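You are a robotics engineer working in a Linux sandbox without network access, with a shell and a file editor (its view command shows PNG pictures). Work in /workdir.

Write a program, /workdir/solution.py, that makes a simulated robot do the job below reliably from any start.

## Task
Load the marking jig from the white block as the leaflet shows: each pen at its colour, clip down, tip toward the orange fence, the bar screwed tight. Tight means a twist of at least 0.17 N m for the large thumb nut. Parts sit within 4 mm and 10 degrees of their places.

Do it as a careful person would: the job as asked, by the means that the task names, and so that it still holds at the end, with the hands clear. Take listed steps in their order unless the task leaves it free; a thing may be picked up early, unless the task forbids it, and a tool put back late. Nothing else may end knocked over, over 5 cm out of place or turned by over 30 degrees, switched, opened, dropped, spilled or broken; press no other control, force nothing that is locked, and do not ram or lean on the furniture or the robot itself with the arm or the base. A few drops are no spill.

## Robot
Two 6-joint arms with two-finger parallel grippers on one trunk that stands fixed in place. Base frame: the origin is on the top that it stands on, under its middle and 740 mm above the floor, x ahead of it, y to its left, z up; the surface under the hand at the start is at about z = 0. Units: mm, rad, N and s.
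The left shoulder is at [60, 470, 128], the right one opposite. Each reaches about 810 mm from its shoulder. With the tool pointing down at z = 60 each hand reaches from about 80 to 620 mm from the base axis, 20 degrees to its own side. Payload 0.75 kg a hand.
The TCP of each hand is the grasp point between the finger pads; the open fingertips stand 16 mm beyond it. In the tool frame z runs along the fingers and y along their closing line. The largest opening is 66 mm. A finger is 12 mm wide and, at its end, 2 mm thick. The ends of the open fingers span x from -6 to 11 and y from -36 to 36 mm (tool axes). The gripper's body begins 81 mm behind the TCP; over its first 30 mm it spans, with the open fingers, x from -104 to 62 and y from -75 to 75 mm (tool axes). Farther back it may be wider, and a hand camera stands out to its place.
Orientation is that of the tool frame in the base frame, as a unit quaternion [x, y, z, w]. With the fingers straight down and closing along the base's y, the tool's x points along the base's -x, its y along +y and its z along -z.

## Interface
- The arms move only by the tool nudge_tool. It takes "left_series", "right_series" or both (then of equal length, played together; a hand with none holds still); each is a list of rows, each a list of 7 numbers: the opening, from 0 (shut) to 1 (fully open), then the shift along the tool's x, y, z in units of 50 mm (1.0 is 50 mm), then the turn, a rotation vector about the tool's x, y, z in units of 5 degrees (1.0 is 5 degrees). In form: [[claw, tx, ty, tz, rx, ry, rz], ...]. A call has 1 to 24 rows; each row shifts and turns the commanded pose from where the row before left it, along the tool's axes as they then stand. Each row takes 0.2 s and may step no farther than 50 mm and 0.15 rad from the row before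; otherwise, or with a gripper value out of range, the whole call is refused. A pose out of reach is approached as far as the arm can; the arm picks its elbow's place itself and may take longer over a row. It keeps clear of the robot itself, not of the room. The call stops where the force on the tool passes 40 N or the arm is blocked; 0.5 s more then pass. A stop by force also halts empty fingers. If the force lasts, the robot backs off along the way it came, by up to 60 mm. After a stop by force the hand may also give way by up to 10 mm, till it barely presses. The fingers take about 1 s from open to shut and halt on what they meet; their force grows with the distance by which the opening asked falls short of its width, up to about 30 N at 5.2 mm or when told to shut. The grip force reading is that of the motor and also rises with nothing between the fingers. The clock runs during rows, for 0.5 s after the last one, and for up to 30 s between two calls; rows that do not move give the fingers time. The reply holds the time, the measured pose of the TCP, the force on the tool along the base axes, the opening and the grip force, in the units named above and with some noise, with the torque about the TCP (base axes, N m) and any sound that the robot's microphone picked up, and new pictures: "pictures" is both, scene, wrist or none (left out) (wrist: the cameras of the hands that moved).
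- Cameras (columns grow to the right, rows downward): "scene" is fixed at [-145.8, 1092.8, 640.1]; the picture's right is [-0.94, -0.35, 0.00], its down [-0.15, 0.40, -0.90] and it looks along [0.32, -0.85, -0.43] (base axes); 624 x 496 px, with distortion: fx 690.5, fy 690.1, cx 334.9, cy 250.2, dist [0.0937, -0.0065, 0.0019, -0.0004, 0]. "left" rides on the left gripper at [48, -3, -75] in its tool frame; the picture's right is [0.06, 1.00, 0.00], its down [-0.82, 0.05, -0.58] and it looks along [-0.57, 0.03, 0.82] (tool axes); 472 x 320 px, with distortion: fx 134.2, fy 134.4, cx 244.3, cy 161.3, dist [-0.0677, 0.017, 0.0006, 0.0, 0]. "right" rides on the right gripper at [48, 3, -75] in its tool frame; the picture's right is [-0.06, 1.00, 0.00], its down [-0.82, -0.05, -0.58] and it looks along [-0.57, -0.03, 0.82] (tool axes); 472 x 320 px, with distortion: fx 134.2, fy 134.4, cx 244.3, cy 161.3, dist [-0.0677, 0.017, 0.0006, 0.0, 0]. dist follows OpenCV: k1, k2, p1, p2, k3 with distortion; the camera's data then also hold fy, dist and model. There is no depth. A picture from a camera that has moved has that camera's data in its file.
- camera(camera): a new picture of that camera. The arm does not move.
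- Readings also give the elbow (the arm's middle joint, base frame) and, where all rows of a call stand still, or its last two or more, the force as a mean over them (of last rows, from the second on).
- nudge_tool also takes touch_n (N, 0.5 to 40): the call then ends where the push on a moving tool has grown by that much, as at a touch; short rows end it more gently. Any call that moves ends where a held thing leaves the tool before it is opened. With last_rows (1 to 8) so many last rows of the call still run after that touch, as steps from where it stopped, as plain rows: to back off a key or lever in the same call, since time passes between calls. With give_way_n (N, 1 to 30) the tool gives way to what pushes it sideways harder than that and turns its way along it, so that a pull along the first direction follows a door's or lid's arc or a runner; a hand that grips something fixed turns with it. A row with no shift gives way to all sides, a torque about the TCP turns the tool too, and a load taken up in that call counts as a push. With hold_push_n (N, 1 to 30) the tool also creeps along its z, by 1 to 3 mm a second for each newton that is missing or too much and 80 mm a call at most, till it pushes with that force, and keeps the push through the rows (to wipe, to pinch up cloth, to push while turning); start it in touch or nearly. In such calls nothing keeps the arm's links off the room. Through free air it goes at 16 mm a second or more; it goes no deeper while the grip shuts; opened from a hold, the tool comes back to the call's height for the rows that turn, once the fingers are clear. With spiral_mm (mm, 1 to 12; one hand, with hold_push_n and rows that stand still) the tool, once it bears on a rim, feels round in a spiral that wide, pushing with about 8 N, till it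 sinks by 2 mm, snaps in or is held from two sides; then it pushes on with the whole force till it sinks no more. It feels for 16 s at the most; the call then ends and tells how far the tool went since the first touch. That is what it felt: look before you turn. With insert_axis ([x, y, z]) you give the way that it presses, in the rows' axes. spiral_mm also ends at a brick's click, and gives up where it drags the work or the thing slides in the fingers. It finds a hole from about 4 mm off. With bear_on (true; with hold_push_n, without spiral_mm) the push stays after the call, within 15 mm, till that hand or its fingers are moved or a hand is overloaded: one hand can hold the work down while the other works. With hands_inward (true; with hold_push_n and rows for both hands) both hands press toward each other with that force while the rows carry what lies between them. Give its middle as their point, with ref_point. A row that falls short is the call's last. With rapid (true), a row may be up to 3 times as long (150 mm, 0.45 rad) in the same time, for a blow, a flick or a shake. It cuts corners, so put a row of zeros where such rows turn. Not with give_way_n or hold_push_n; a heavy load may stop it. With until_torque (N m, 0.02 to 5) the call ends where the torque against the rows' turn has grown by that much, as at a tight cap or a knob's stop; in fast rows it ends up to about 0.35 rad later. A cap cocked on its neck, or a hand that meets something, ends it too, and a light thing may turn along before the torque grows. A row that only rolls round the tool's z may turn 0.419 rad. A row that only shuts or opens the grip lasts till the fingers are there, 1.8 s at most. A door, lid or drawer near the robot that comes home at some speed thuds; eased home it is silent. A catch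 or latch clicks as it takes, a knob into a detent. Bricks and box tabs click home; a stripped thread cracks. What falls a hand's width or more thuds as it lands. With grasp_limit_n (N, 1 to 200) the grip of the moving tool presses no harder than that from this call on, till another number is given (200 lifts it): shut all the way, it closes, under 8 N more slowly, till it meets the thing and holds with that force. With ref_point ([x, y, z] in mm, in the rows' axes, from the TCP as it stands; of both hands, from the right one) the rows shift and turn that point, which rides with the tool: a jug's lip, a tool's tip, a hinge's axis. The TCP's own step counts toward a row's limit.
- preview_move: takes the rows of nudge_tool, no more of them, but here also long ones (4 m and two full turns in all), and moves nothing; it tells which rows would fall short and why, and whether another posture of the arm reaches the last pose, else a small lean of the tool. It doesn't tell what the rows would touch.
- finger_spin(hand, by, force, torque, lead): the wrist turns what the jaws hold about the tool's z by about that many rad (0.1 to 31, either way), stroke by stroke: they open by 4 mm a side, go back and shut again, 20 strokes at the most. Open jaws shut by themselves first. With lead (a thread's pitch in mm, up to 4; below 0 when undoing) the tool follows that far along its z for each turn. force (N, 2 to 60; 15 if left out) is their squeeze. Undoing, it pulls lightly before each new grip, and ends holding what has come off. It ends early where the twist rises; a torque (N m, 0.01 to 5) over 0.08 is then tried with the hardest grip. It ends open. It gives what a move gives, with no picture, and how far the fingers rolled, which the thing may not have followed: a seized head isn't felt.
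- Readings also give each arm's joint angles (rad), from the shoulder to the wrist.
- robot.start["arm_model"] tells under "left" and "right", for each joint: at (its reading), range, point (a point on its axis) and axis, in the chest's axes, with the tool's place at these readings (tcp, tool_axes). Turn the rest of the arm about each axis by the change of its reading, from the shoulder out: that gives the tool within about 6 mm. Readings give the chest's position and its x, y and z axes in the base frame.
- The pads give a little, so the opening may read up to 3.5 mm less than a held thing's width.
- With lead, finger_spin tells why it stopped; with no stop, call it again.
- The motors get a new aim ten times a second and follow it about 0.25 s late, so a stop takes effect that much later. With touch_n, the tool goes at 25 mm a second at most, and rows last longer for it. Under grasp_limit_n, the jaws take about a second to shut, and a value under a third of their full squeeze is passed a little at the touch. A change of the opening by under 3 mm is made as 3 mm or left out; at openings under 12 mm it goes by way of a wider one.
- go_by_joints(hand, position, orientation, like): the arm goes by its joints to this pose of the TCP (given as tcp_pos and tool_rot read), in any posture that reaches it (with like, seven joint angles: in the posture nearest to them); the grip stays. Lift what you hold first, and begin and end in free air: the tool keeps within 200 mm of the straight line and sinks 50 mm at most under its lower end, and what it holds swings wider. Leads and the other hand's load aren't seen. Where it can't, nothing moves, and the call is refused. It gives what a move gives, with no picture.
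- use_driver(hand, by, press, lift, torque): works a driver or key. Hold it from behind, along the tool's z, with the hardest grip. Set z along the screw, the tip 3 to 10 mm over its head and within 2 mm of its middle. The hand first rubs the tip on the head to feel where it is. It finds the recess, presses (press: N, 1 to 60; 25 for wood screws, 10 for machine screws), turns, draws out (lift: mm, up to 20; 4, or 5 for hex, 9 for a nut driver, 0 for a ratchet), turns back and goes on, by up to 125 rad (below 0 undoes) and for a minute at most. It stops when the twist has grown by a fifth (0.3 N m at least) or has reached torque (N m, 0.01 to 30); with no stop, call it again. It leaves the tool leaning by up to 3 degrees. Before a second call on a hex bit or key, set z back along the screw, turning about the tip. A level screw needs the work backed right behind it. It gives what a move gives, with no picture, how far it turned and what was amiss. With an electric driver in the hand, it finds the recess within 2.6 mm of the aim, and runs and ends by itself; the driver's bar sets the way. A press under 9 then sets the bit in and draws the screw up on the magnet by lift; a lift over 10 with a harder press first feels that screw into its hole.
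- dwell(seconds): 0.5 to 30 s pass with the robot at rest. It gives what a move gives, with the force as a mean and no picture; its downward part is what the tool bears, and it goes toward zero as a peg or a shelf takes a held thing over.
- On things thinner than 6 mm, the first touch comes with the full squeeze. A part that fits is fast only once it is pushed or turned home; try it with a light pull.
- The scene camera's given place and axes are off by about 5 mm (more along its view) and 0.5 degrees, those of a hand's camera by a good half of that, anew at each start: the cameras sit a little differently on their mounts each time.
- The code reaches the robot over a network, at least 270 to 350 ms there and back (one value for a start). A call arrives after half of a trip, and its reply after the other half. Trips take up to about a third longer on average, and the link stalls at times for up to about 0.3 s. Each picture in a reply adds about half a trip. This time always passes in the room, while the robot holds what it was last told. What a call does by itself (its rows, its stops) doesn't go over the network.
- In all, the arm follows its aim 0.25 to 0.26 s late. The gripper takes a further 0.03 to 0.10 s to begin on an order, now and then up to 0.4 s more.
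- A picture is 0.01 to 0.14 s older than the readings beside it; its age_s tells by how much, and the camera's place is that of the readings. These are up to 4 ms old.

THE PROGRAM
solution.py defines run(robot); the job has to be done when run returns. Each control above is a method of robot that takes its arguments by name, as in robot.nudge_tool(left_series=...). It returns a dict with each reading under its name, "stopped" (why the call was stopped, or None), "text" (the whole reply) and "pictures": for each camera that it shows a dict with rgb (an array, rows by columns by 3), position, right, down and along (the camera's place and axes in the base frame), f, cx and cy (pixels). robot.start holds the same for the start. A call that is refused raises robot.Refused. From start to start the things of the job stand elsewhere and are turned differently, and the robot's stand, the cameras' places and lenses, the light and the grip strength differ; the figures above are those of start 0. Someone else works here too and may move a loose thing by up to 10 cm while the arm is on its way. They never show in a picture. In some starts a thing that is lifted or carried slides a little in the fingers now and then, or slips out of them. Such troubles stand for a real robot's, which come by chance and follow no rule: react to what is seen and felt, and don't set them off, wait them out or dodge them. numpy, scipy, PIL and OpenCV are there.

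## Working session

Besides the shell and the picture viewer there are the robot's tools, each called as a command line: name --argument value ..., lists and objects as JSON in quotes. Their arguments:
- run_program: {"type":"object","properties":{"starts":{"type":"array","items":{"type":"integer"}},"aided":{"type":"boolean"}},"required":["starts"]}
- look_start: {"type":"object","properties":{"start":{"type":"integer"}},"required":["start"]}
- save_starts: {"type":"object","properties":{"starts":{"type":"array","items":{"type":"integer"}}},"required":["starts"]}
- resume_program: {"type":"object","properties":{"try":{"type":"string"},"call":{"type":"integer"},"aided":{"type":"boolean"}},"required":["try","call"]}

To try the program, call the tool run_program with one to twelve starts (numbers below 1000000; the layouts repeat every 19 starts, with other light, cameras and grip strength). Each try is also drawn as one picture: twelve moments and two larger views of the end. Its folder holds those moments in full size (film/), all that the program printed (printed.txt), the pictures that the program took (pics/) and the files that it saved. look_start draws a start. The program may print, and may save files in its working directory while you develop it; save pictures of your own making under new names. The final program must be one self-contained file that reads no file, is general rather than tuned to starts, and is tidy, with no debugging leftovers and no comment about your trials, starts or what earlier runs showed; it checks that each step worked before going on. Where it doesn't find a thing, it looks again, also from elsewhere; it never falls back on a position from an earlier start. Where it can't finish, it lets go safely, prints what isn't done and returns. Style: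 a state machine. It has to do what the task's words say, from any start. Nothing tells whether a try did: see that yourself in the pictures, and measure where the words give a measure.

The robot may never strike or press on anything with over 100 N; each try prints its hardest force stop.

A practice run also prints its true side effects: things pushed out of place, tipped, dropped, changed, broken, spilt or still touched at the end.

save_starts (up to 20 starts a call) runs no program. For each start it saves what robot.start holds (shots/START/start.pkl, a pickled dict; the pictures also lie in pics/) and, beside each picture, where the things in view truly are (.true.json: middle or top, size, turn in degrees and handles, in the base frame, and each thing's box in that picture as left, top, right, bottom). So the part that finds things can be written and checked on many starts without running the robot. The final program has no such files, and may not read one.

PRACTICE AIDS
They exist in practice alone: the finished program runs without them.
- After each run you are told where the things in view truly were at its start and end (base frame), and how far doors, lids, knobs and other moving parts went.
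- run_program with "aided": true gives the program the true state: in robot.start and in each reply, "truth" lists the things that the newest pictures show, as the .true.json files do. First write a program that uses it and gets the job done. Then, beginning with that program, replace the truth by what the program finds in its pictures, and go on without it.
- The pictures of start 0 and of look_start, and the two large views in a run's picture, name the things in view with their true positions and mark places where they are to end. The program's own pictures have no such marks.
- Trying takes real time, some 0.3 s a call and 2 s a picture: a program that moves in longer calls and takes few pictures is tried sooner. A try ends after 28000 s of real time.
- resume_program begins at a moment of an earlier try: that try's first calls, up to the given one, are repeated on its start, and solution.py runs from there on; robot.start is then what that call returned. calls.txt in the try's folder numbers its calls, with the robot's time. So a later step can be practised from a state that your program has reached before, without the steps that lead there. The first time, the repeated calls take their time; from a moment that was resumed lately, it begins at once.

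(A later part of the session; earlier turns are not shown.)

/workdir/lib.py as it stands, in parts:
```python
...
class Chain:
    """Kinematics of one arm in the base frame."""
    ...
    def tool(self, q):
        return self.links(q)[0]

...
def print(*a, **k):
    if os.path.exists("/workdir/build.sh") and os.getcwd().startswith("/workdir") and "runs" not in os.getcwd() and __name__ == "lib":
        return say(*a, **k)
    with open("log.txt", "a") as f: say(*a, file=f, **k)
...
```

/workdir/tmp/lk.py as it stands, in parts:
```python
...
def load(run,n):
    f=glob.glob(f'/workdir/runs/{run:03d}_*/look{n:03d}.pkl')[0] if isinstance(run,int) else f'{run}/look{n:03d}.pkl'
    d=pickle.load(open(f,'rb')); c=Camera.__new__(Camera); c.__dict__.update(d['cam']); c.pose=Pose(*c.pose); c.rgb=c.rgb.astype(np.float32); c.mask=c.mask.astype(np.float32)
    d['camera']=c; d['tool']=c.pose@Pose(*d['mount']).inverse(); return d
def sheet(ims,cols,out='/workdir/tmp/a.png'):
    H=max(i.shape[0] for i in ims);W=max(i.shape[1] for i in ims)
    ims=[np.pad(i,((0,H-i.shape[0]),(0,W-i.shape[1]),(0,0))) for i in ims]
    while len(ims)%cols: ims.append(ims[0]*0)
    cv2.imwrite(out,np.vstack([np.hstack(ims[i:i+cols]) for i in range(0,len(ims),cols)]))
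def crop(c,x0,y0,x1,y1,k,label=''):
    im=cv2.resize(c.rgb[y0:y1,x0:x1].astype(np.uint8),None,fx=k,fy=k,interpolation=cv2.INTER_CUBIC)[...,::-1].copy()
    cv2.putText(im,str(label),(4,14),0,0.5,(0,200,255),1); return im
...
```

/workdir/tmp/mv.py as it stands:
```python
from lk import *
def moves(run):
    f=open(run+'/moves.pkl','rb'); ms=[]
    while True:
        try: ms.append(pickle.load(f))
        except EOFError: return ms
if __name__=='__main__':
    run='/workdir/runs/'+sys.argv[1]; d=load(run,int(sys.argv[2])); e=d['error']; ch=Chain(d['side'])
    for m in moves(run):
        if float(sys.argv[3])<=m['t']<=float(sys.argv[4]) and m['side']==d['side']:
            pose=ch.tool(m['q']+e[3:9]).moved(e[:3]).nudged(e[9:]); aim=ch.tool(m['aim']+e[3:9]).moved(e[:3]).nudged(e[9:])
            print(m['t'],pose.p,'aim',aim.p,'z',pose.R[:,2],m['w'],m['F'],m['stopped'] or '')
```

```bash
cd /workdir && sed -n '/== lift_bar/,$p' runs/020_start72/log.txt | head -62 | cut -c1-170; cd tmp; python3 mv.py 020_start72 93 770 875 | cut -c1-150
```

```text
== lift_bar t 750.9 calls 328 cpu 99 7
look 86 left t=763 n=370 good=0.79 tool [0.4 0.6 0.5] [ 0.1 -0.2  0.1] 
   bar [450.92  73.07  19.93] 123 0.9
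   bar plan right (np.float64(1.0), 0, 0.5235987755982988, 0.0) 36
look 87 right t=774 n=337 good=0.79 tool [-1.  -1.5 -0.7] [-0.1 -0.3 -0.2] 
   bar [450.84  73.01  20.43] 132 0.86
      settle [ 2.5 -1.9  1.2] -> [-0.8  0.4  0.1] [-0.   0.1  0.1]
== lay_bar t 783.4 calls 338 cpu 102 
look 88 right t=786 n=363 good=0.91 tool [-0.8 -0.9 -0.4] [ 0.1 -0.  -0. ] HELD bar [-21.17  -0.63 -15.23] tilt 3 yaw -90.0
look 89 right t=789 n=383 good=0.90 tool [-0.6 -0.5 -1.1] [ 0.   0.  -0.1] HELD bar [-21.18  -0.84 -14.28] tilt 3 yaw -90.0
   watch right [-0.19  0.    0.28 -0.6   0.01 -0.22] 44 0.61 at [346.14   0.15  71.54]
look 90 left t=792 n=383 good=0.57 tool [ 0.5 -0.3  0.4] [-0.2 -0.2  0.1] 
   watch left [-0.05 -5.08  0.2  -0.99  0.03  0.2 ] 61 0.52 at [346.09  -4.93  71.75]
      settle [-1.4  0.8  1.3] -> [ 0.6 -0.7  1.2] [ 0.2  0.2 -0.4]
      settle [ 0.6 -0.7  1.2] -> [-0.1 -0.4  0.7] [-0.  -0.3  0.3]
      settle [-0.1 -0.4  0.7] -> [-0.9  0.3  0.7] [ 0.1  0.2 -0.2]
      settle [-0.9  0.3  0.7] -> [ 1.  -0.2  1. ] [-0.1 -0.2 -0.2]
      settle [ 1.  -0.2  1. ] -> [-0.4  0.7  0.1] [ 0.  -0.2  0.2]
      settle [-0.4  0.7  0.1] -> [ 0.5 -0.3 -0.4] [-0.   0.2 -0.4]
   bar height 9.6 [0.1, -3.7, 14.9]
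look 91 right t=809 n=367 good=0.89 tool [0.2 0.2 1. ] [ 0.1 -0.   0. ] HELD bar [-13.55  -0.19 -14.05] tilt 6 yaw -90.0
   watch right [-0.1   0.   -0.   -0.71 -0.02 -0.75] 43 0.44 at [348.34  -0.91  68.83]
look 92 left t=792 n=381 good=0.56 tool [ 1.1 -1.8 -0.1] [-0.2 -0.2 -0. ] 
   watch left [ 0.05 -2.43  0.57 -0.6  -0.06  0.17] 61 0.36 at [348.39  -3.34  69.4 ]
      settle [-1.4  0.5 -1.2] -> [0.3 1.4 5. ] [ 0.3 -0.3 -0.1]
      settle [0.3 1.4 5. ] -> [0.9 0.5 4.2] [ 0.3 -0.4 -0.1]
      settle [0.9 0.5 4.2] -> [-2.7  0.8  1.6] [ 0.1 -0.   0.2]
      settle [-2.7  0.8  1.6] -> [ 0.7 -0.5  0.5] [0.2 0.  0.1]
      settle [ 0.7 -0.5  0.5] -> [-0.2  0.6  0.3] [ 0.2 -0.  -0.1]
   bar height 10.8 [0.0, -4.4, 15.1]
look 93 right t=824 n=362 good=0.86 tool [ 0.1  0.  -0. ] [ 0.1 -0.  -0.1] HELD bar [-11.96   0.15 -12.78] tilt 6 yaw -89.0
   watch right [-0.16  0.    0.06 -0.6  -0.01 -0.28] 48 0.42 at [345.57  -0.97  67.77]
look 94 left t=792 n=387 good=0.58 tool [ 0.5 -1.  -1. ] [ 0.  0. -0.] 
   watch left [ 0.38 -2.45  0.95 -2.23  0.34  0.6 ] 66 0.53 at [345.95  -3.42  68.72]
      settle [-0.4  0.8  3.8] -> [0.9 0.  1.6] [ 0.2  0.1 -0.4]
      settle [0.9 0.  1.6] -> [-1.4 -0.1  0.3] [-0.1  0.2 -0. ]
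      settle [-1.4 -0.1  0.3] -> [-0.2 -0.3  0.3] [-0.2 -0.2  0.3]
      settle [-0.2 -0.3  0.3] -> [ 1.9 -0.1  0.4] [ 0.1  0.  -0.1]
      settle [ 1.9 -0.1  0.4] -> [1.2 1.  5.1] [ 0.5 -0.1 -0.3]
      settle [1.2 1.  5.1] -> [-0.1  1.4  2.8] [ 0.2 -0.2 -0.1]
   bar height 11.1 [-4.5, -12.6, 19.7]
look 95 right t=841 n=369 good=0.91 tool [-0.2  0.1 -0.1] [ 0.  -0.1  0. ] HELD bar [ -9.43  -0.37 -11.37] tilt 6 yaw -89.0
   watch right [-0.26 -0.   -0.01 -0.94 -0.04 -0.33] 55 0.45 at [345.91  -0.62  69.13]
look 96 left t=792 n=397 good=0.58 tool [ 0.2 -0.4 -1.1] [ 0.   0.1 -0. ] 
   watch left [ 0.27 -4.97  0.87 -1.84  0.09  0.46] 59 0.44 at [346.17  -5.59  70.01]
      settle [-3.6  6.3  8.9] -> [-4.   6.3  8.5] [ 1.3  0.4 -0.4]
      settle [-4.   6.3  8.5] -> [-4.4  6.   8.1] [ 1.2  0.3 -0.2]
      settle [-4.4  6.   8.1] -> [-4.4  5.7  4.2] [0.9 0.2 0.2]
      settle [-4.4  5.7  4.2] -> [-4.5  5.5  4. ] [0.8 0.2 0.3]
      settle [-4.5  5.5  4. ] -> [-4.4  5.8  3.6] [0.9 0.2 0.3]
      settle [-4.4  5.8  3.6] -> [-4.2  5.4  2.9] [ 0.7 -0.1  0.5]
   bar height 11.7 [-3.4, -14.9, 31.0]
look 97 right t=858 n=369 good=0.87 tool [-0.2  0.  -0. ] [ 0.  -0.1  0. ] HELD bar [-6.39  0.6  -8.57] tilt 6 yaw -88.0
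   watch right [-0.03 -0.   -0.11 -0.39  0.02  0.7 ] 47 0.47 at [348.22  -4.69  64.91]
look 98 left t=792 n=395 good=0.57 tool [ 0.3 -0.3 -1.1] [0.1 0.1 0. ] 
   watch left [ 0.44 -1.13  0.83 -1.68  0.11  0.49] 48 0.42 at [348.66  -5.81  65.73]
      settle [-1.7  5.8  8.3] -> [-1.8  5.9  8.1] [ 1.2  0.5 -0.8]
      settle [-1.8  5.9  8.1] -> [-1.5  5.7  7.8] [ 1.2  0.3 -0.6]
      settle [-1.5  5.7  7.8] -> [-1.5  5.7  7.4] [ 1.1  0.2 -0.5]
      settle [-1.5  5.7  7.4] -> [-1.6  5.6  7. ] [ 1.   0.2 -0.5]
      settle [-1.6  5.6  7. ] -> [-1.7  5.3  6.4] [ 0.9 -0.1 -0.1]
      settle [-1.7  5.3  6.4] -> [-1.4  4.6  5.4] [ 0.8 -0.3  0.2]
773.5 [449.44  62.38  60.19] aim [449.1   67.39  71.97] z [ 0.05  0.53 -0.84] 36.0 [-8.4, -10.2, -0.7] 
777.3 [446.85  66.09  28.39] aim [447.85  67.33  33.5 ] z [ 0.05  0.54 -0.84] 36.0 [1.5, 1.5, 2.8] 
778.5 [450.18  63.78  29.46] aim [454.6   66.97  63.78] z [ 0.05  0.54 -0.84] 36.0 [-0.8, -1.4, -2.8] 
780.1 [450.07  64.12  30.16] aim [454.6   66.97  63.78] z [ 0.05  0.54 -0.84] 19.5 [4.5, 4.6, 0.6] 
783.4 [451.13  63.18  90.48] aim [453.16  64.86 137.25] z [ 0.05  0.53 -0.84] 19.5 [-0.3, -0.6, -6.3] 
786.0 [345.78  -9.9   93.47] aim [345.77  -6.13 119.74] z [-0.    0.5  -0.87] 19.5 [7.6, 7.2, -3.0] 
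788.9 [346.58  -7.55  82.65] aim [345.93  -5.6   86.71] z [ 0.    0.5  -0.87] 19.5 [1.1, 1.3, 2.0] 
795.6 [349.02  -3.73  78.45] aim [350.09  -2.72  83.09] z [ 0.    0.52 -0.85] 19.5 [0.8, 1.2, 2.0] 
796.8 [347.01  -2.23  78.6 ] aim [347.01   0.57 103.85] z [-0.    0.52 -0.85] 19.5 [3.3, 4.2, -3.6] 
798.0 [347.66  -2.54  79.06] aim [350.3  -1.7 104.4] z [-0.    0.53 -0.85] 19.5 [3.1, 5.2, -3.4] 
799.3 [348.48  -3.3   79.1 ] aim [350.14  -3.12 103.99] z [ 0.    0.52 -0.85] 19.5 [5.4, 5.9, -2.2] 
800.5 [346.55  -2.73  78.72] aim [346.17  -0.52 104.69] z [-0.    0.53 -0.85] 19.5 [5.7, 6.6, -2.5] 
801.7 [347.95  -3.61  79.62] aim [352.04  -0.57 109.09] z [-0.    0.52 -0.85] 19.5 [2.2, 2.0, -4.3] 
802.9 [347.09  -2.66  80.18] aim [348.63   1.88 109.53] z [-0.    0.53 -0.85] 19.5 [0.8, 0.9, -4.2] 
806.4 [347.17   0.42  61.24] aim [347.12  -0.69  56.05] z [ 0.    0.54 -0.84] 19.5 [0.1, -3.7, 14.9] 
808.8 [348.75  -4.03  78.73] aim [352.08  -0.67 111.17] z [ 0.    0.52 -0.85] 19.5 [-0.4, 0.0, -6.1] 
812.4 [348.85  -1.49  79.49] aim [350.84   0.37 107.1 ] z [-0.    0.54 -0.84] 19.5 [7.4, 7.8, -3.1] 
813.7 [347.13  -2.43  73.28] aim [346.21   1.05  80.42] z [-0.01  0.54 -0.84] 19.5 [-1.3, -2.0, -1.4] 
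814.9 [346.48  -1.51  74.11] aim [348.77   4.53 106.78] z [-0.01  0.54 -0.84] 19.5 [-0.1, -0.6, -5.4] 
816.3 [350.12  -1.77  76.65] aim [353.11   2.39 109.05] z [-0.    0.54 -0.84] 19.5 [0.0, 1.0, -6.3] 
817.5 [346.76  -0.49  77.84] aim [346.63   1.57 105.82] z [-0.01  0.54 -0.84] 19.5 [2.4, 3.4, -3.9] 
818.7 [347.66  -1.55  78.  ] aim [349.35   0.   106.17] z [-0.01  0.54 -0.84] 19.5 [2.0, 3.2, -3.6] 
822.0 [349.42   0.24  61.06] aim [349.1   -0.56  53.37] z [ 0.    0.55 -0.83] 19.5 [0.0, -4.4, 15.1] 
824.4 [345.91  -1.99  76.96] aim [348.5    3.47 110.53] z [-0.01  0.54 -0.84] 19.5 [0.2, -0.7, -6.0] 
828.0 [347.42  -0.72  73.51] aim [350.41   1.06 102.1 ] z [ 0.    0.58 -0.81] 19.5 [6.4, 7.4, -4.2] 
829.2 [346.16   0.02  75.68] aim [348.1    5.39 107.88] z [-0.    0.58 -0.81] 19.5 [-0.7, -2.0, -6.0] 
830.5 [348.45   0.12  77.04] aim [352.42   3.76 109.  ] z [ 0.    0.58 -0.81] 19.5 [3.8, 2.9, -4.0] 
831.7 [347.27   0.38  77.03] aim [345.86   2.68 104.41] z [ 0.    0.59 -0.81] 19.5 [7.7, 6.2, -3.4] 
832.9 [345.17   0.18  76.85] aim [345.98   2.12 104.24] z [-0.    0.58 -0.81] 19.5 [6.7, 6.2, -3.7] 
834.1 [345.87  -0.94  72.22] aim [350.37   1.76  82.03] z [-0.    0.58 -0.82] 19.5 [-4.4, -4.6, -1.7] 
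835.3 [347.14  -1.34  74.53] aim [351.51   3.63 107.14] z [-0.    0.58 -0.81] 19.5 [1.3, 2.6, -5.1] 
838.6 [349.43  -0.06  60.42] aim [348.02   0.5   51.01] z [ 0.01  0.6  -0.8 ] 19.5 [-4.5, -12.6, 19.7] 
841.0 [346.15   0.25  77.48] aim [348.19   5.62 110.31] z [-0.    0.58 -0.82] 19.5 [-0.3, -0.2, -5.8] 
844.8 [351.24  -0.22  67.86] aim [350.15   5.67  76.18] z [ 0.   0.6 -0.8] 19.5 [-0.7, -7.7, 1.5] 
846.0 [351.58  -0.18  68.25] aim [350.1   13.15 108.48] z [ 0.   0.6 -0.8] 19.5 [3.0, -10.7, -5.3] 
847.2 [351.96   0.13  68.69] aim [347.82  16.01 112.85] z [ 0.01  0.61 -0.8 ] 19.5 [-0.6, -16.2, -5.3] 
848.5 [351.99   0.42  72.58] aim [345.32  18.7  117.  ] z [ 0.01  0.61 -0.79] 19.5 [3.0, -14.6, -8.2] 
849.7 [352.06   0.58  72.79] aim [342.89  21.34 119.21] z [ 0.01  0.61 -0.79] 19.5 [0.1, -20.2, -8.2] 
850.9 [352.     0.32  73.17] aim [340.41  23.89 121.32] z [ 0.01  0.61 -0.79] 19.5 [-0.1, -25.6, -8.1] 
852.1 [351.83   0.74  73.85] aim [337.94  26.56 123.27] z [ 0.01  0.61 -0.79] 19.5 [2.8, -24.6, -7.3] 
855.5 [352.03   0.83  60.41] aim [346.88   7.98  49.54] z [ 0.01  0.62 -0.78] 19.5 [-3.4, -14.9, 31.0] 
858.0 [348.3    0.85  72.62] aim [348.29  10.22 110.58] z [ 0.   0.6 -0.8] 19.5 [-0.8, -5.2, -7.6] 
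862.0 [347.59   0.21  67.99] aim [346.83   9.91 103.38] z [ 0.01  0.63 -0.77] 19.5 [4.8, -4.8, -4.0] 
863.2 [347.69   0.11  68.18] aim [347.2   14.39 110.85] z [ 0.02  0.63 -0.77] 19.5 [-0.2, -13.1, -7.1] 
864.5 [347.41   0.31  68.52] aim [346.04  17.08 115.04] z [ 0.01  0.63 -0.77] 19.5 [-1.9, -16.2, -8.0] 
865.7 [347.46   0.35  68.88] aim [344.99  19.65 119.1 ] z [ 0.01  0.64 -0.77] 19.5 [0.6, -17.2, -6.7] 
866.9 [347.58   0.41  69.28] aim [343.9   22.19 122.99] z [ 0.01  0.64 -0.77] 19.5 [-0.4, -19.9, -8.7] 
868.1 [347.64   0.73  69.89] aim [342.73  24.69 126.69] z [ 0.01  0.64 -0.77] 19.5 [-1.9, -25.0, -9.2] 
869.3 [347.37   1.43  70.91] aim [341.52  27.04 130.08] z [ 0.02  0.64 -0.77] 19.8 [-4.1, -26.3, -10.8] 
872.1 [347.76   1.49  65.43] aim [345.86   8.46  48.07] z [ 0.02  0.65 -0.76] 19.5 [0.3, 1.8, 3.0] stopped in row 10 (right hand): the force on the to
```

```bash
cd /workdir/tmp && grep -n "survey\|  bar " ../runs/020_start72/log.txt | head -4; python3 - <<'E'
from lk import *
run='/workdir/runs/020_start72'
sheet([crop(load(run,n)['camera'],0,0,472,320,2,n) for n in (86,87,89,90)],2)
print([(t['name'],t['centre'],t['yaw']) for t in load(run,86)['truth'] if 'bar' in t['name']])
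E
```

```text
12:== survey t 39.1 calls 15 cpu 18 
14:   bar [454.85  47.24  21.55] 71 0.41
18:   survey [('bar', array([448.,  55.,  20.])), ('nut', array([192., -94.,   8.])), ('nut', array([ 118., -291.,    8.]))] [514.51  25.52   0.72]
229:   bar [450.92  73.07  19.93] 123 0.9
[('clamp bar', array([448.,  48.,  22.]), -96.0)]
```

View /workdir/tmp/a.png

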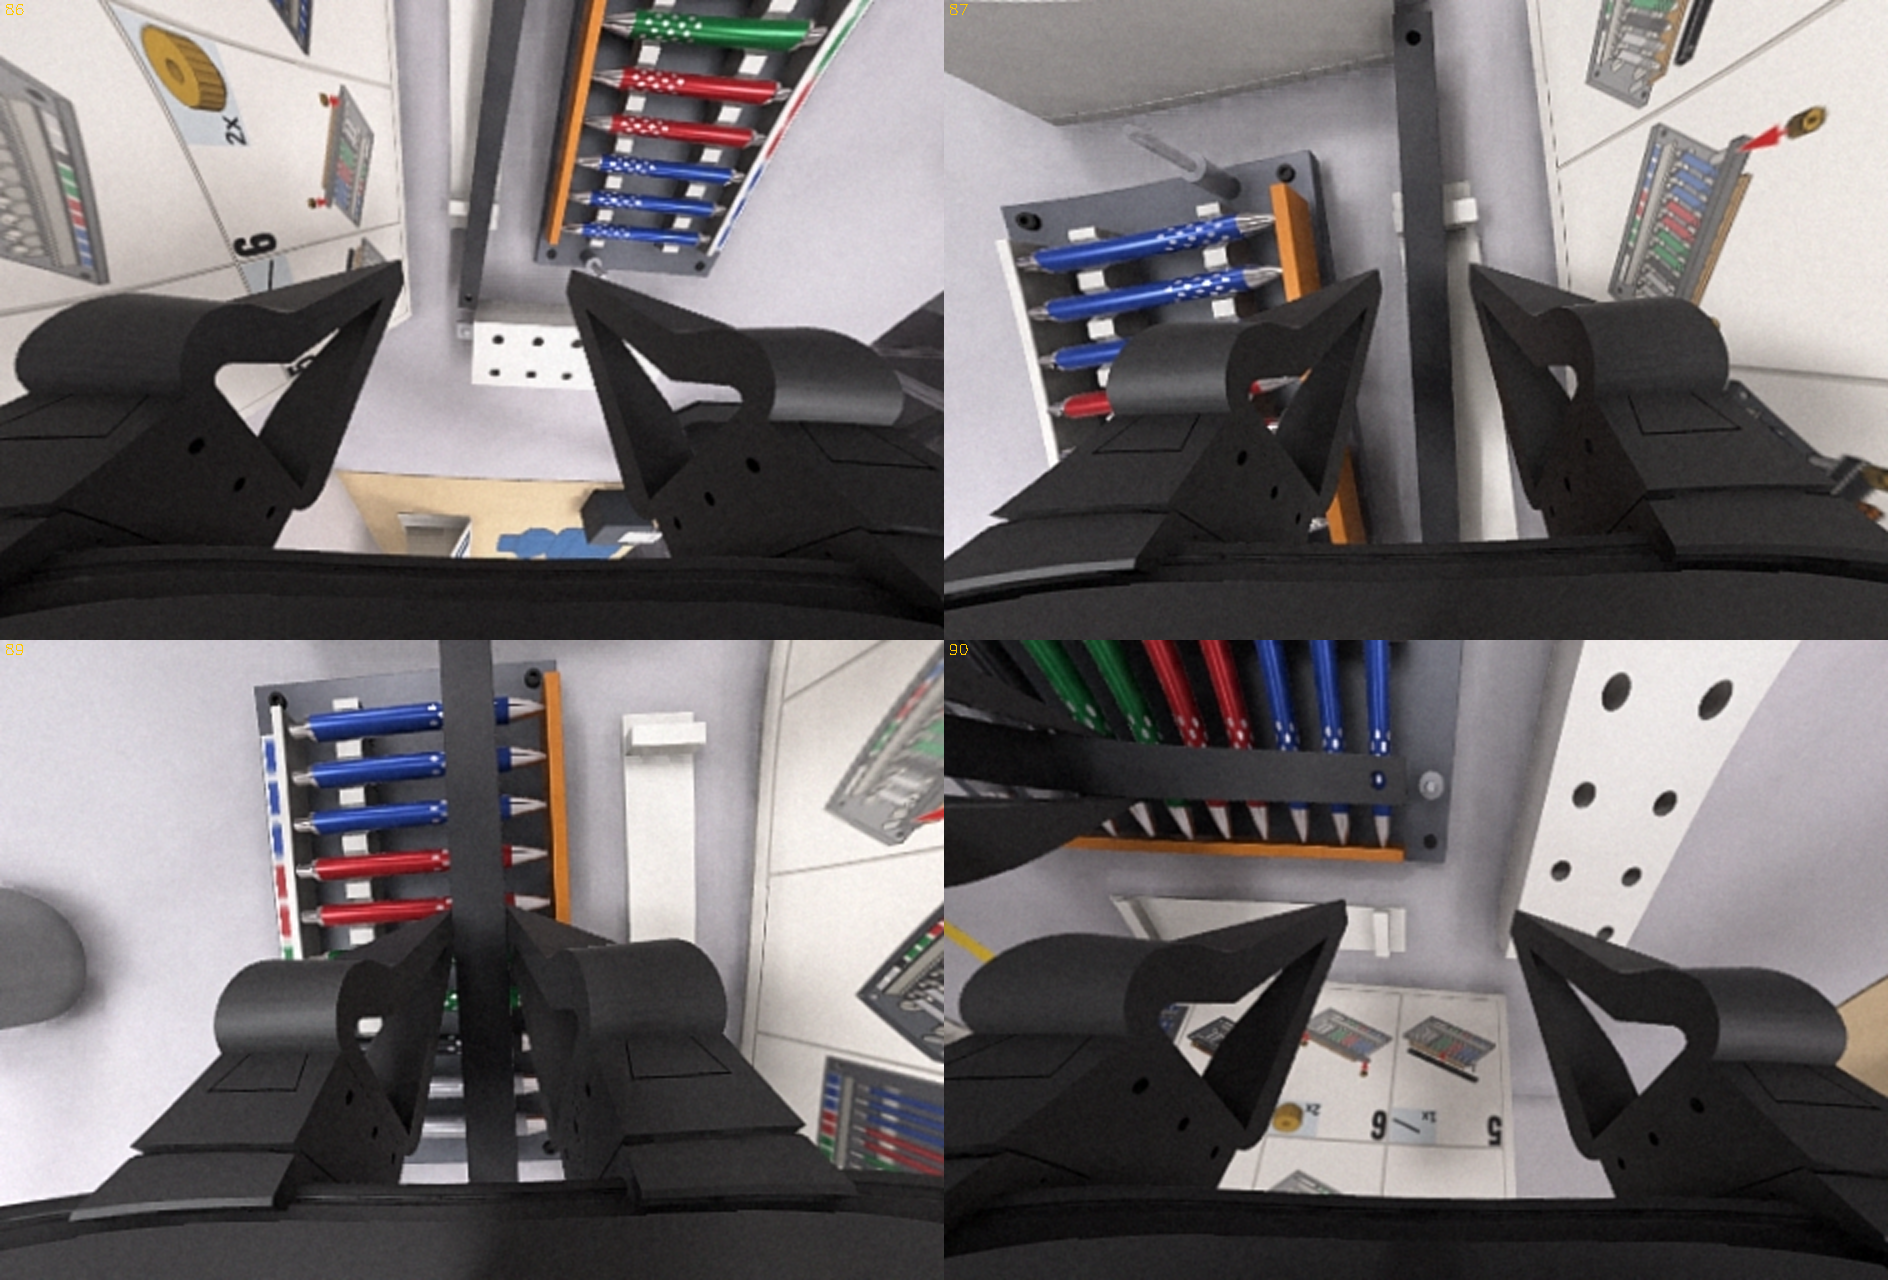

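```bash
cd /workdir && sed -n '/== lift_nut/,$p' runs/020_start72/log.txt | awk '/== lift_nut/{n++} n>=2' | grep -v stroke | head -90 | cut -c1-170
```

```text
== lift_nut t 1131.0 calls 530 cpu 121 
look 116 right t=1135 n=698 good=0.96 tool [0.5 0.1 0.3] [ 0.2  0.1 -0.1] 
   nut plan [191.17 -93.96   7.5 ] [0. 0. 1.] left True [ 0.  0. -1.] [-1.  0.  0.] 44
look 117 left t=1145 n=374 good=0.89 tool [-0.2  1.4  0. ] [-0.1  0.2 -0.1] 
   nut shift [-0.26  0.34  0.  ]
      settle [ 1.6 -7.9  2.5] -> [ 1.1 -2.5  2.7] [0.4 0.1 0.2]
      settle [ 1.1 -2.5  2.7] -> [ 0.9 -1.6  2.8] [0.5 0.  0. ]
      settle [ 0.9 -1.6  2.8] -> [ 0.7 -0.5  2.5] [0.6 0.1 0. ]
      settle [ 0.7 -0.5  2.5] -> [ 0.7 -0.5  2.5] [0.6 0.1 0. ]
      settle [ 0.7 -0.5  2.5] -> [0.7 0.2 2.5] [0.7 0.1 0.1]
      settle [0.7 0.2 2.5] -> [ -0.4   3.6 -17.7] [2.9 0.8 0.1]
lift_nut: the left fingers shut to 0.0 mm instead of 23.3
== recover t 1158.7 calls 543 cpu 124 
== lift_nut t 1167.9 calls 547 cpu 124 
look 118 right t=1171 n=698 good=0.96 tool [0.3 0.4 0.1] [-0.  0.  0.] 
   nut plan [191.19 -93.84   7.5 ] [0. 0. 1.] left True [ 0.  0. -1.] [-1.  0.  0.] 44
look 119 left t=1182 n=369 good=0.89 tool [-0.1  0.  -0.2] [-0.  -0.1 -0. ] 
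   nut shift [-0.62  0.24  0.  ]
      settle [ 2.9 -8.8  2.2] -> [ 2.3 -3.9  3. ] [-0.2  0.1  0.2]
      settle [ 2.3 -3.9  3. ] -> [ 1.8 -1.1  2.7] [0.6 0.1 0.2]
      settle [ 1.8 -1.1  2.7] -> [ 1.7 -1.   2.8] [0.6 0.1 0.2]
      settle [ 1.7 -1.   2.8] -> [1.7 0.  2.8] [0.8 0.  0. ]
      settle [1.7 0.  2.8] -> [ -1.8   4.  -17.1] [ 3.2  0.8 -0.3]
      settle [ -1.8   4.  -17.1] -> [  1.2 -10.7   2.7] [-0.6  0.1 -0.2]
lift_nut: the left fingers shut to 14.4 mm instead of 23.3
== recover t 1194.8 calls 560 cpu 128 
== lift_nut t 1205.0 calls 564 cpu 128 
look 120 right t=1208 n=710 good=0.94 tool [0.  0.  0.1] [ 0.1  0.1 -0.1] 
   nut plan [190.48 -83.22  12.5 ] [ 0.03 -1.    0.  ] right False [-0.02  0.71 -0.71] [-0.02  0.71  0.71] 32
look 121 right t=1215 n=430 good=0.91 tool [-0.9  0.6 -0.3] [0.3 0.2 0.1] 
      settle [-3.2 -2.9 -7.4] -> [-2.6 -1.3 -3.6] [-0.6  0.5  0.2]
      settle [-2.6 -1.3 -3.6] -> [-2.6 -1.3 -3.5] [-0.7  0.5  0.4]
      settle [-2.6 -1.3 -3.5] -> [-2.3 -1.2 -3.4] [-0.7  0.5  0.2]
      settle [-2.3 -1.2 -3.4] -> [-2.5 -1.4 -3.5] [-0.9  0.4  0.4]
      settle [-2.5 -1.4 -3.5] -> [-2.2 -1.2 -3.5] [-0.8  0.4  0.3]
      settle [-2.2 -1.2 -3.5] -> [-2.1 -1.  -3.4] [-0.6  0.5 -0.1]
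look 122 right t=1228 n=417 good=0.88 tool [-0.5  0.4  0.5] [ 0.1  0.  -0. ] 
== hand_nut_over t 1231.3 calls 578 cpu 132 
   handover [160.  -60.    7.5] [0. 0. 1.] [-0.64  0.   -0.77]
look 123 right t=1246 n=267 good=0.80 tool [-0.2 -0.1  1.3] [-0.2  0.5  0.1] HELD nut [-1.84 -0.46 -0.02] tilt 5 yaw -45.0
== lift_nut t 1253.3 calls 585 cpu 136 
look 124 right t=1261 n=647 good=0.94 tool [0.6 0.1 0.9] [ 0.2  0.2 -0.1] 
   nut plan [159.25 -59.25   7.5 ] [0. 0. 1.] left True [ 0.  0. -1.] [-1.  0.  0.] 44
look 125 left t=1272 n=263 good=0.85 tool [ 0.3 -0.   0.2] [-0.1  0.1 -0. ] 
   nut shift [-0.6   0.12  0.  ]
      settle [  3.5 -10.2   2.2] -> [ 3.4 -9.   2.4] [-1.4 -0.4  0.4]
      settle [ 3.4 -9.   2.4] -> [ 2.2 -3.9  2.7] [-0.4 -0.2  0.3]
      settle [ 2.2 -3.9  2.7] -> [ 2.  -2.5  2.8] [-0.2 -0.1  0.3]
      settle [ 2.  -2.5  2.8] -> [ 1.7 -0.6  2.9] [ 0.2 -0.1  0.3]
      settle [ 1.7 -0.6  2.9] -> [ -2.6   3.4 -12.8] [ 2.4  0.6 -0. ]
      settle [ -2.6   3.4 -12.8] -> [ 0.8 -9.   2.7] [-0.3  0.1 -0.1]
lift_nut: the left fingers shut to 14.4 mm instead of 23.3
== recover t 1284.2 calls 599 cpu 139 
== lift_nut t 1294.6 calls 603 cpu 140 
look 126 right t=1298 n=640 good=0.93 tool [ 0.1  0.2 -0.1] [0.1 0.  0.1] 
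   nut plan [158.83 -50.84  12.5 ] [ 0.03 -1.    0.  ] right False [-0.01  0.26 -0.97] [ 0.03 -0.97 -0.26] 44
look 127 right t=1304 n=378 good=0.85 tool [-0.6 -0.4  0.4] [0.1 0.4 0.2] 
look 128 right t=1310 n=252 good=0.76 tool [-0.1  0.6  0.5] [ 0.   0.1 -0. ] 
== hand_nut_over t 1312.9 calls 611 cpu 143 
   handover [160.  -60.   12.5] [1.   0.   0.09] [-0.17  0.   -0.98]
look 129 right t=1322 n=408 good=0.88 tool [-0.2  0.   0.6] [-0.3 -0.2  0. ] HELD nut [-0.01 -0.23 -0.12] tilt 85 yaw 85.0
== lift_nut t 1329.1 calls 617 cpu 146 
look 130 right t=1337 n=620 good=0.93 tool [0.7 0.4 0.7] [ 0.2  0.2 -0.1] 
   nut plan [159.74 -59.14  12.5 ] [1. 0. 0.] right False [-0.5   0.   -0.87] [-0.87  0.    0.5 ] 44
look 131 right t=1341 n=305 good=0.89 tool [-0.1 -0.1 -0.2] [-0.   0.2  0. ] 
      settle [-0.7 -1.  -0.2] -> [ 0.1 -0.4  0.4] [-0.1  0.  -0.2]
look 132 right t=1348 n=223 good=0.88 tool [ 0.1 -0.1 -0.5] [ 0.   0.  -0.1] 
== hand_nut_over t 1350.6 calls 627 cpu 148 
   handover [160.  -60.    7.5] [0. 0. 1.] [ 0.66  0.38 -0.64]
look 133 right t=1361 n=269 good=0.93 tool [-0.9  0.7  1.1] [0.3 0.2 0.3] HELD nut [-0.71  1.23 -0.18] tilt 10 yaw 74.0
== lift_nut t 1368.6 calls 633 cpu 153 
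look 134 right t=1372 n=626 good=0.93 tool [0.6 0.3 0.4] [ 0.1  0.2 -0. ] 
   nut plan [161.1  -60.57   7.5 ] [0. 0. 1.] left True [ 0.  0. -1.] [-1.  0.  0.] 44
look 135 left t=1382 n=272 good=0.85 tool [-0.2 -0.1  0. ] [-0.1 -0.1  0.1] 
   nut shift [-0.51  0.24  0.  ]
      settle [  7.2 -10.1   2.2] -> [ 6.7 -8.7  2. ] [-1.5 -0.2  0.3]
      settle [ 6.7 -8.7  2. ] -> [ 5.3 -3.9  2.4] [-0.6  0.1  0.5]
      settle [ 5.3 -3.9  2.4] -> [ 4.5 -1.3  2.8] [-0.   0.2  0.8]
      settle [ 4.5 -1.3  2.8] -> [3.5 0.3 2.9] [ 0.5 -0.2 -0.3]
      settle [3.5 0.3 2.9] -> [-6.3  2.  -4.7] [ 1.4  0.4 -0.9]
      settle [-6.3  2.  -4.7] -> [-2.1 -4.2  3. ] [ 0.   0.3 -0.6]
look 136 left t=1395 n=207 good=0.86 tool [-0.2  0.1  0. ] [-0.  -0.  -0.2] 
   nut shift [-0.97  3.6   0.  ]
   rim 1.0
== set_nut t 1398.1 calls 648 cpu 157 
look 137 left t=1401 n=276 good=0.84 tool [0.1 0.1 0.3] [ 0.  -0.3  0.1] HELD nut [-1.   -0.18  0.04] tilt 2 yaw 86.0
   hole in hand [0.01 0.02 0.  ]
look 138 left t=1405 n=270 good=0.84 tool [-0.  -0.1 -0.3] [-0. -0.  0.] HELD nut [0.1  0.12 0.72] tilt 3 yaw 86.0
   hole in hand [0.17 0.02 0.  ]
      settle [ 7.8 -4.5  1.1] -> [ 4.7 -4.8  1.5] [-1.  -1.   0.3]
```

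```bash
cd /workdir/tmp && python3 - <<'E'
from mv import *
np.set_printoptions(precision=1,suppress=True,linewidth=200)
ms=[m for m in moves('/workdir/runs/020_start72') if m['side']=='left']
for a,m in zip(ms,ms[1:]):
    if 1140<m['t']<1160 or 1378<m['t']<1412: print(m['t'],'q',m['q'].round(2).tolist(),'dq',1000*(m['q']-a['q']),'lead',1000*(m['aim']-m['q']),m['dir'].astype(int),m['F'])
E
```

```text
1145.4 q [1.33, 0.92, 0.67, 0.02, 1.57, 1.25] dq [  757.4  1279.9 -1022.2    -0.4  -257.2   763. ] lead [  0.4  27.5 -77.2   3.4  32.4   6.5] [ 1  1 -1 -1 -1  1] [-3.0, 14.9, -0.5]
1149.4 q [1.33, 0.94, 0.77, 0.02, 1.47, 1.25] dq [   0.2   17.7  101.5   -0.9 -100.8    0. ] lead [  1.1  33.9 -60.    2.8  23.1   9.7] [ 1  1  1 -1 -1  1] [0.9, -0.5, 12.5]
1150.6 q [1.33, 0.94, 0.76, 0.02, 1.45, 1.25] dq [  1.3   2.4  -4.2   0.1 -22.9   1. ] lead [ -0.2  35.  -67.2   2.7  17.    8.7] [ 1  1 -1 -1 -1  1] [-1.4, 5.9, 10.5]
1151.8 q [1.33, 0.95, 0.76, 0.02, 1.45, 1.25] dq [-0.3  3.9 -7.2  0.9  1.8  2. ] lead [ -0.2  32.  -66.2   1.8  15.2   6.7] [-1  1 -1 -1 -1  1] [-2.4, 9.5, 6.9]
1153.0 q [1.33, 0.95, 0.75, 0.02, 1.45, 1.25] dq [ 0.1  3.5 -7.9  0.   1.8  0. ] lead [ -0.3  28.4 -63.1   1.7  15.    6.7] [-1  1 -1 -1  1  1] [-2.8, 12.9, 3.5]
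1154.2 q [1.33, 0.95, 0.75, 0.02, 1.45, 1.25] dq [0. 0. 0. 0. 0. 0.] lead [ -0.3  28.4 -66.4   1.7  17.8   6.7] [-1  1 -1 -1  1  1] [-1.6, 4.4, 8.3]
1155.5 q [1.33, 0.95, 0.74, 0.02, 1.45, 1.25] dq [ 0.3  2.3 -4.5  0.1  0.4  0. ] lead [ -0.6  26.1 -65.1   1.6  20.2   6.7] [-1  1 -1 -1  1  1] [-4.1, 15.2, 1.9]
1156.9 q [1.33, 0.91, 0.76, 0.02, 1.44, 1.25] dq [  0.4 -41.1  12.3  -2.9 -11.1   0. ] lead [ -1.5  -9.6 -79.7   4.5  34.9   6.7] [-1 -1 -1 -1  1  1] [4.3, -15.8, -0.4]
1158.7 q [1.33, 0.9, 0.77, 0.02, 1.43, 1.25] dq [  0.6  -9.7  18.    1.5 -10.2   0. ] lead [ -2.1   0.  -97.7   3.   45.1   6.7] [-1 -1 -1 -1  1  1] [0.3, 2.0, -4.2]
1382.5 q [1.38, 0.73, 1.05, 0.02, 1.39, 1.3] dq [ 790.2 1095.  -645.8   -5.9 -424.3  796. ] lead [ -0.7  18.3 -62.4   2.8  30.1   1.9] [ 1  1 -1 -1 -1  1] [-1.7, 10.9, -0.8]
1385.8 q [1.38, 0.76, 1.12, 0.02, 1.32, 1.3] dq [  7.4  22.5  65.    6.1 -73.3   3. ] lead [ -0.9  34.1 -40.2   2.9   2.4   1. ] [-1  1  1  1 -1 -1] [-1.6, 3.8, 20.5]
1387.1 q [1.38, 0.76, 1.12, 0.02, 1.31, 1.3] dq [ 0.2 -0.4  0.1 -1.9 -7.2 -3. ] lead [ -5.6  39.3 -53.8  -2.8  -1.2   4. ] [-1  1 -1 -1 -1 -1] [-3.9, 14.7, 17.5]
1388.3 q [1.38, 0.76, 1.1, 0.02, 1.3, 1.3] dq [ -0.3   7.5 -12.9  -2.1 -10.5  -4. ] lead [ -9.8  36.2 -53.2  -0.7   0.7   8. ] [-1  1 -1 -1 -1 -1] [-5.0, 16.0, 13.8]
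1389.5 q [1.38, 0.77, 1.1, 0.02, 1.29, 1.29] dq [-0.5  2.9 -4.2 -0.2 -8.7 -5. ] lead [-13.6  34.5 -55.7  -0.5   6.8  13. ] [-1  1 -1 -1 -1 -1] [-6.1, 15.6, 10.5]
1390.7 q [1.38, 0.77, 1.1, 0.03, 1.29, 1.3] dq [-4.5  1.2 -2.   9.2 -6.6 12. ] lead [-13.3  33.3 -57.6  -3.6  14.3   1. ] [-1  1 -1  1  1 -1] [-6.3, 9.1, 8.5]
1391.9 q [1.36, 0.76, 1.09, 0.02, 1.29, 1.3] dq [-14.6  -8.6 -10.2  -7.2   1.6  -2. ] lead [ -1.  -28.2 -49.8  -0.5  16.1   3. ] [-1 -1 -1 -1  1 -1] [0.9, -3.4, -3.7]
1393.3 q [1.37, 0.76, 1.11, 0.02, 1.29, 1.3] dq [ 6.8  0.  26.6 -4.1 -3.5  2. ] lead [  5.   28.3 -27.    3.6  23.5   1. ] [ 1  1  1 -1  1 -1] [2.7, -3.6, 15.6]
1395.0 q [1.37, 0.76, 1.11, 0.01, 1.28, 1.31] dq [ 2.5 -0.7  1.1 -2.8 -3.5  4. ] lead [  2.6  29.  -28.1   6.4  26.9  -3. ] [ 1  1  1 -1  1 -1] [1.8, -2.1, 11.4]
1398.1 q [1.37, 0.7, 1.08, 0.02, 1.38, 1.3] dq [  1.4 -56.1 -31.4   2.8  94.2  -6. ] lead [  1.1 -24.2 -62.5   4.   26.    1.5] [ 1 -1 -1 -1  1 -1] [-0.4, 1.1, -4.1]
1401.3 q [0.83, 0.32, 1.59, 0.02, 1.27, 0.75] dq [-539.2 -386.4  512.7    4.3 -105.1 -548. ] lead [  2.3 -23.7 -23.7   4.9   4.1   6.7] [-1 -1  1  1 -1 -1] [5.3, -7.0, 0.1]
1404.7 q [0.83, 0.34, 1.62, 0.03, 1.23, 0.74] dq [ -2.1  23.8  26.2   6.5 -39.8  -8. ] lead [  2.6  19.1 -20.5   1.3 -10.6  10.3] [-1  1  1  1 -1 -1] [-6.2, 4.4, 14.0]
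1406.9 q [0.83, 0.34, 1.62, 0.03, 1.22, 0.74] dq [ -5.1   0.7   0.3  -1.6 -10.1  -4. ] lead [  5.   23.1 -40.4  -2.7 -10.8  14.3] [-1  1 -1 -1 -1 -1] [-12.1, 11.4, 10.1]
1408.1 q [0.83, 0.34, 1.62, 0.02, 1.22, 0.74] dq [-1.6  1.4 -3.3 -2.3 -1.9  0. ] lead [  6.3  23.8 -43.6  -0.4 -15.9  14.3] [-1  1 -1 -1 -1 -1] [-16.1, 15.2, 11.0]
1409.3 q [0.82, 0.36, 1.61, 0.03, 1.19, 0.74] dq [ -6.   16.  -12.7   4.4 -26.5  -5. ] lead [ 12.9   9.3 -35.9   1.3   4.6  19.3] [ 1  1 -1  1 -1 -1] [-7.5, 8.3, -0.1]
1410.5 q [0.82, 0.35, 1.62, 0.03, 1.18, 0.74] dq [-0.2 -4.9 10.6 -0.1 -8.7  3. ] lead [ 16.  -35.2 -11.8   1.4  27.4  16.3] [ 1 -1  1  1  1 -1] [16.0, -15.7, -3.6]
1411.7 q [0.82, 0.35, 1.62, 0.03, 1.18, 0.74] dq [ 0.1 -4.2  3.4  0.1 -2.4  4. ] lead [ 19.  -37.1 -15.1   1.3  36.1  12.3] [ 1 -1  1  1  1 -1] [17.8, -16.0, -6.1]
```

```bash
cd /workdir/tmp && python3 - <<'E'
from mv import *
np.set_printoptions(precision=1,suppress=True,linewidth=200)
ms=[m for m in moves('/workdir/runs/020_start72') if m['side']=='left']
ch=Chain('left')
for a,m in zip(ms,ms[1:]):
    if 690<m['t']<1146 or 1412<m['t']<1450: print(m['t'],'q',m['q'].round(2).tolist(),'dq',(1000*(m['q']-a['q'])).round().astype(int),'lead',(1000*(m['aim']-m['q'])).round().astype(int),(ch.tool(m['aim']).p-ch.tool(m['q']).p),m['F'], 'reach' in m['text'])
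E
grep -n "go_by\|refus" ../runs/020_start72/calls.txt
```

```text
691.2 q [0.68, 0.09, 1.77, 0.02, 1.3, 0.69] dq [   0   20   83   -3 -108   -2] lead [ 1  4 -2  0 -1  4] [ 0.5 -0.8 -0.8] [0.6, -0.3, 3.6] False
693.4 q [0.68, 0.09, 1.77, 0.02, 1.3, 0.69] dq [ 0  2  3  0 -5  0] lead [ 1  2 -5  0  4  4] [ 0.4 -0.6  0.8] [-0.9, 0.2, 3.8] False
697.9 q [0.69, 0.09, 1.77, 0.02, 1.3, -1.13] dq [    8     2    -1    -2     3 -1820] lead [-1  1 -8  5  7 -8] [ 0.5 -0.9  1.9] [-2.2, 1.8, 1.6] False
699.3 q [0.69, 0.09, 1.77, 0.02, 1.3, -1.14] dq [ 1  3  0  0  1 -7] lead [-2 -2 -8  4  7 -1] [ 0.8 -0.8  3.2] [0.6, 0.0, 2.2] False
701.3 q [0.68, 0.06, 1.68, 0.02, 1.41, -1.14] dq [ -5 -29 -84   4 110   1] lead [ -1 -35 -18   5   6   5] [ 0.6 -1.5 18.4] [-0.6, 0.3, -3.2] False
705.6 q [0.6, 0.19, 1.52, 0.03, 1.45, 0.52] dq [ -81  123 -164    5   44 1662] lead [ -3   1 -18   1   3   4] [ 3.7 -1.1  4.8] [-3.9, 2.5, -0.7] False
711.6 q [1.05, 0.68, 1.29, -0.62, 2.02, 2.36] dq [ 451  494 -228 -644  564 1841] lead [-4 -4  1 -6  2 -5] [1.7 1.5 2.2] [0.1, 0.8, 2.5] False
714.6 q [1.01, 0.63, 1.44, -0.63, 1.91, 2.39] dq [ -47  -48  146  -12 -105   25] lead [ -1 -44   5  -4   2   7] [ 0.7  0.5 15.5] [5.2, -8.2, -2.0] False
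715.8 q [1.01, 0.63, 1.44, -0.63, 1.91, 2.39] dq [ 0 -5  7  0  2  5] lead [  2 -41   0  -4   8   2] [-0.  -0.7 15.8] [3.4, -3.9, -2.4] False
717.4 q [1.01, 0.63, 1.44, -0.63, 1.92, 2.39] dq [ 0 -1  0  0  0  0] lead [  2 -40   0  -4   7   2] [ 0.1 -0.8 15.6] [3.3, -4.3, 0.9] False
720.7 q [1.01, 0.55, 1.38, -0.66, 2.02, 2.3] dq [  2 -77 -63 -33 105 -94] lead [  0 -45 -10  -5   9  -3] [ 0.1  0.3 19.2] [1.0, 0.8, -4.3] False
726.5 q [1.19, 0.7, 1.1, -0.57, 1.61, -0.2] dq [  184   143  -284    90  -408 -2501] lead [ -2  -6 -14   3  -4 -11] [ 2.  -3.3  5.9] [-3.6, 9.7, -0.2] False
730.6 q [1.31, 0.8, 0.98, -0.51, 1.29, -1.78] dq [  115   103  -122    60  -327 -1573] lead [ -1   2 -20   2   9 -14] [ 1.  -2.4  4.6] [-0.5, -1.8, 1.4] False
733.8 q [1.31, 0.83, 0.99, -0.51, 1.26, -1.76] dq [ -1  27  15  -4 -26  12] lead [-3 -9 -4 -2 -8  5] [ 2.7 -2.4  6.3] [-2.2, 5.5, 1.9] False
735.1 q [1.31, 0.81, 0.99, -0.52, 1.25, -1.76] dq [  0 -12   0  -2 -14   7] lead [ -3 -49 -23   0   3  -2] [ 3.9 -6.8 35.7] [0.2, -1.3, -3.8] False
738.3 q [1.31, 0.83, 1.01, -0.53, 1.22, -1.74] dq [  0  15  19 -10 -27  16] lead [-3  4 -4  2  2  1] [ 1.1  0.3 -1. ] [1.1, -4.4, 4.8] False
739.7 q [1.31, 0.83, 1.01, -0.53, 1.22, -1.74] dq [ 0  5  1  0 -1  3] lead [-3 -1 -5  3  3 -2] [1.5 0.1 1.8] [-0.4, 2.8, 4.0] False
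741.8 q [1.31, 0.78, 0.96, -0.51, 1.3, -1.79] dq [ -1 -54 -46  17  82 -54] lead [ -2 -41 -35   9  16 -10] [ 1.5 -5.6 33.8] [-0.4, 0.9, -3.8] False
745.9 q [1.23, 0.36, 1.69, -0.59, 1.0, -1.68] dq [ -77 -415  728  -76 -298  115] lead [ -4 -43  -1   5   0  -1] [ 1.5 -1.2 19.7] [2.7, -8.6, -1.6] False
750.9 q [1.31, 0.79, 0.95, -0.5, 1.31, -1.8] dq [  77  429 -747   83  310 -123] lead [ -1  -1 -25   5  10  -7] [ 0.7 -3.4  8. ] [-2.5, 12.3, -0.4] False
759.2 q [0.97, 0.74, 0.77, -0.19, 1.6, 0.6] dq [-335  -57 -173  316  287 2396] lead [ -3 -53  -5   1   0   6] [ 0.8  0.9 30.5] [6.0, -8.2, 1.0] False
763.4 q [0.74, 0.69, 0.67, 0.03, 1.79, 2.23] dq [-229  -51 -101  213  188 1637] lead [ -1 -40 -13   2   2   4] [-1.1  1.1 24.9] [11.6, -9.9, 3.9] False
768.9 q [0.6, -0.35, 1.69, 0.02, 1.82, 0.52] dq [ -143 -1037  1014    -2    33 -1717] lead [ -9 -20  -5   2   8 -10] [-2.7  4.   6.1] [4.9, -3.8, 3.9] False
792.0 q [0.75, 0.38, 1.35, 0.02, 1.42, 0.67] dq [ 155  732 -334    0 -398  153] lead [  4   4 -24   2   0  10] [ 2.6 -5.9  5.1] [-6.4, 6.2, -1.9] False
878.5 q [0.59, -0.35, 1.68, 0.02, 1.83, 0.5] dq [-162 -732  324   -1  407 -171] lead [ -4 -21   2   3   6   5] [-4.1  3.1  4.4] [3.9, -3.9, 3.6] False
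897.3 q [0.78, 0.53, 1.0, 0.04, 1.41, 2.26] dq [ 193  884 -675   19 -420 1756] lead [  8  11 -37  -2  10  19] [ 0.8 -6.5  6. ] [-7.7, 7.8, -1.7] False
902.8 q [0.57, -0.35, 1.67, 0.02, 1.83, 0.49] dq [ -211  -881   671   -19   421 -1763] lead [ 16 -22   7  -1  -1  16] [-6.  -0.5  3.3] [5.2, -3.3, 3.6] False
931.5 q [0.76, 0.38, 1.37, 0.02, 1.41, 0.68] dq [ 187  724 -307   -2 -415  183] lead [ -1  11 -42   3  11   9] [ 5.8 -6.1  7.3] [-6.2, 6.1, -2.1] False
963.9 q [0.57, -0.36, 1.69, 0.02, 1.83, 0.49] dq [-186 -735  323    3  413 -188] lead [ 18 -12  -6   2   5  22] [-4.5 -2.5  4.6] [4.3, -2.9, 2.8] False
1145.4 q [1.33, 0.92, 0.67, 0.02, 1.57, 1.25] dq [  757  1280 -1022     0  -257   763] lead [  0  28 -77   3  32   7] [ 0.8 -6.9  7.3] [-3.0, 14.9, -0.5] False
1413.0 q [0.82, 0.35, 1.61, 0.02, 1.19, 0.74] dq [ 4 -2 -5 -5 10  0] lead [ 18 -40 -22   7  33  12] [-5.5 -7.3 23.5] [13.4, -8.8, -9.6] False
1414.2 q [0.83, 0.33, 1.62, 0.03, 1.21, 0.74] dq [  7 -16   1   7  19   0] lead [ 12 -27 -23   1  18  12] [-0.9 -6.8 18.3] [4.3, -5.2, -2.5] False
1415.4 q [0.83, 0.34, 1.62, 0.03, 1.2, 0.74] dq [ -2  10   0  -2 -14  -2] lead [  5  19 -30  -4  15  14] [ 2.5 -5.   0.1] [0.7, -1.4, 3.2] False
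1417.4 q [0.83, 0.34, 1.63, 0.03, 1.18, 0.74] dq [  2  -2  16   2 -19  -2] lead [  3  33 -14  -7   9  14] [  0.4  -0.7 -10.2] [-0.1, -3.4, 16.6] False
1419.2 q [0.83, 0.35, 1.61, 0.03, 1.2, 0.74] dq [  0  12 -18  -2  25  -1] lead [  3  21 -32  -5  16  15] [ 3.4 -4.4 -0.6] [-5.9, 3.6, 4.8] False
1424.6 q [0.82, 0.34, 1.61, 0.03, 1.23, 0.74] dq [ -7 -13  -7  -2  24   0] lead [ 10 -27 -40  -3  21  15] [ 3.  -9.  22.9] [0.0, 0.2, -5.1] False
1434.1 q [1.19, 0.11, 2.06, 0.02, 1.01, -1.64] dq [  365  -234   456    -9  -222 -2378] lead [ 12 -19 -13   4  -3   8] [-2.  -7.9  9.5] [2.9, -6.6, -1.6] False
1435.9 q [1.24, 0.07, 2.14, 0.02, 0.96, -1.96] dq [  53  -34   72    0  -47 -324] lead [ 11 -15 -21   3   9   4] [-1.7 -8.2 10.1] [2.4, -6.6, -2.4] False
1439.3 q [1.24, 0.14, 2.17, 0.02, 0.86, -1.97] dq [  3  66  31   0 -96  -2] lead [  9  16 -19  10   4   6] [-2.8 -6.  -1.2] [1.8, 1.2, 16.5] False
1440.7 q [1.24, 0.13, 2.17, 0.02, 0.87, -1.97] dq [-5 -5  7  2 11  0] lead [ 15  22 -26   8  -7   6] [ -2.6 -10.7  -1.4] [-1.2, 12.0, 22.1] False
1442.9 q [1.24, 0.04, 2.1, 0.02, 1.01, -1.97] dq [  4 -89 -69   4 136  -5] lead [ 10 -17 -35   4  14  11] [ -0.5 -11.3  14.5] [0.7, -0.6, -3.9] False
1448.7 q [1.13, 0.04, 1.99, 0.02, 1.13, 0.65] dq [-116   -6 -114    1  121 2626] lead [  2 -13 -32   4   8  14] [ 2.5 -8.9 13.1] [-1.1, 0.8, -4.8] False
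1:1 0.9 s go_by_joints
2:2 2.0 s go_by_joints
396:396 873.1 s go_by_joints
```

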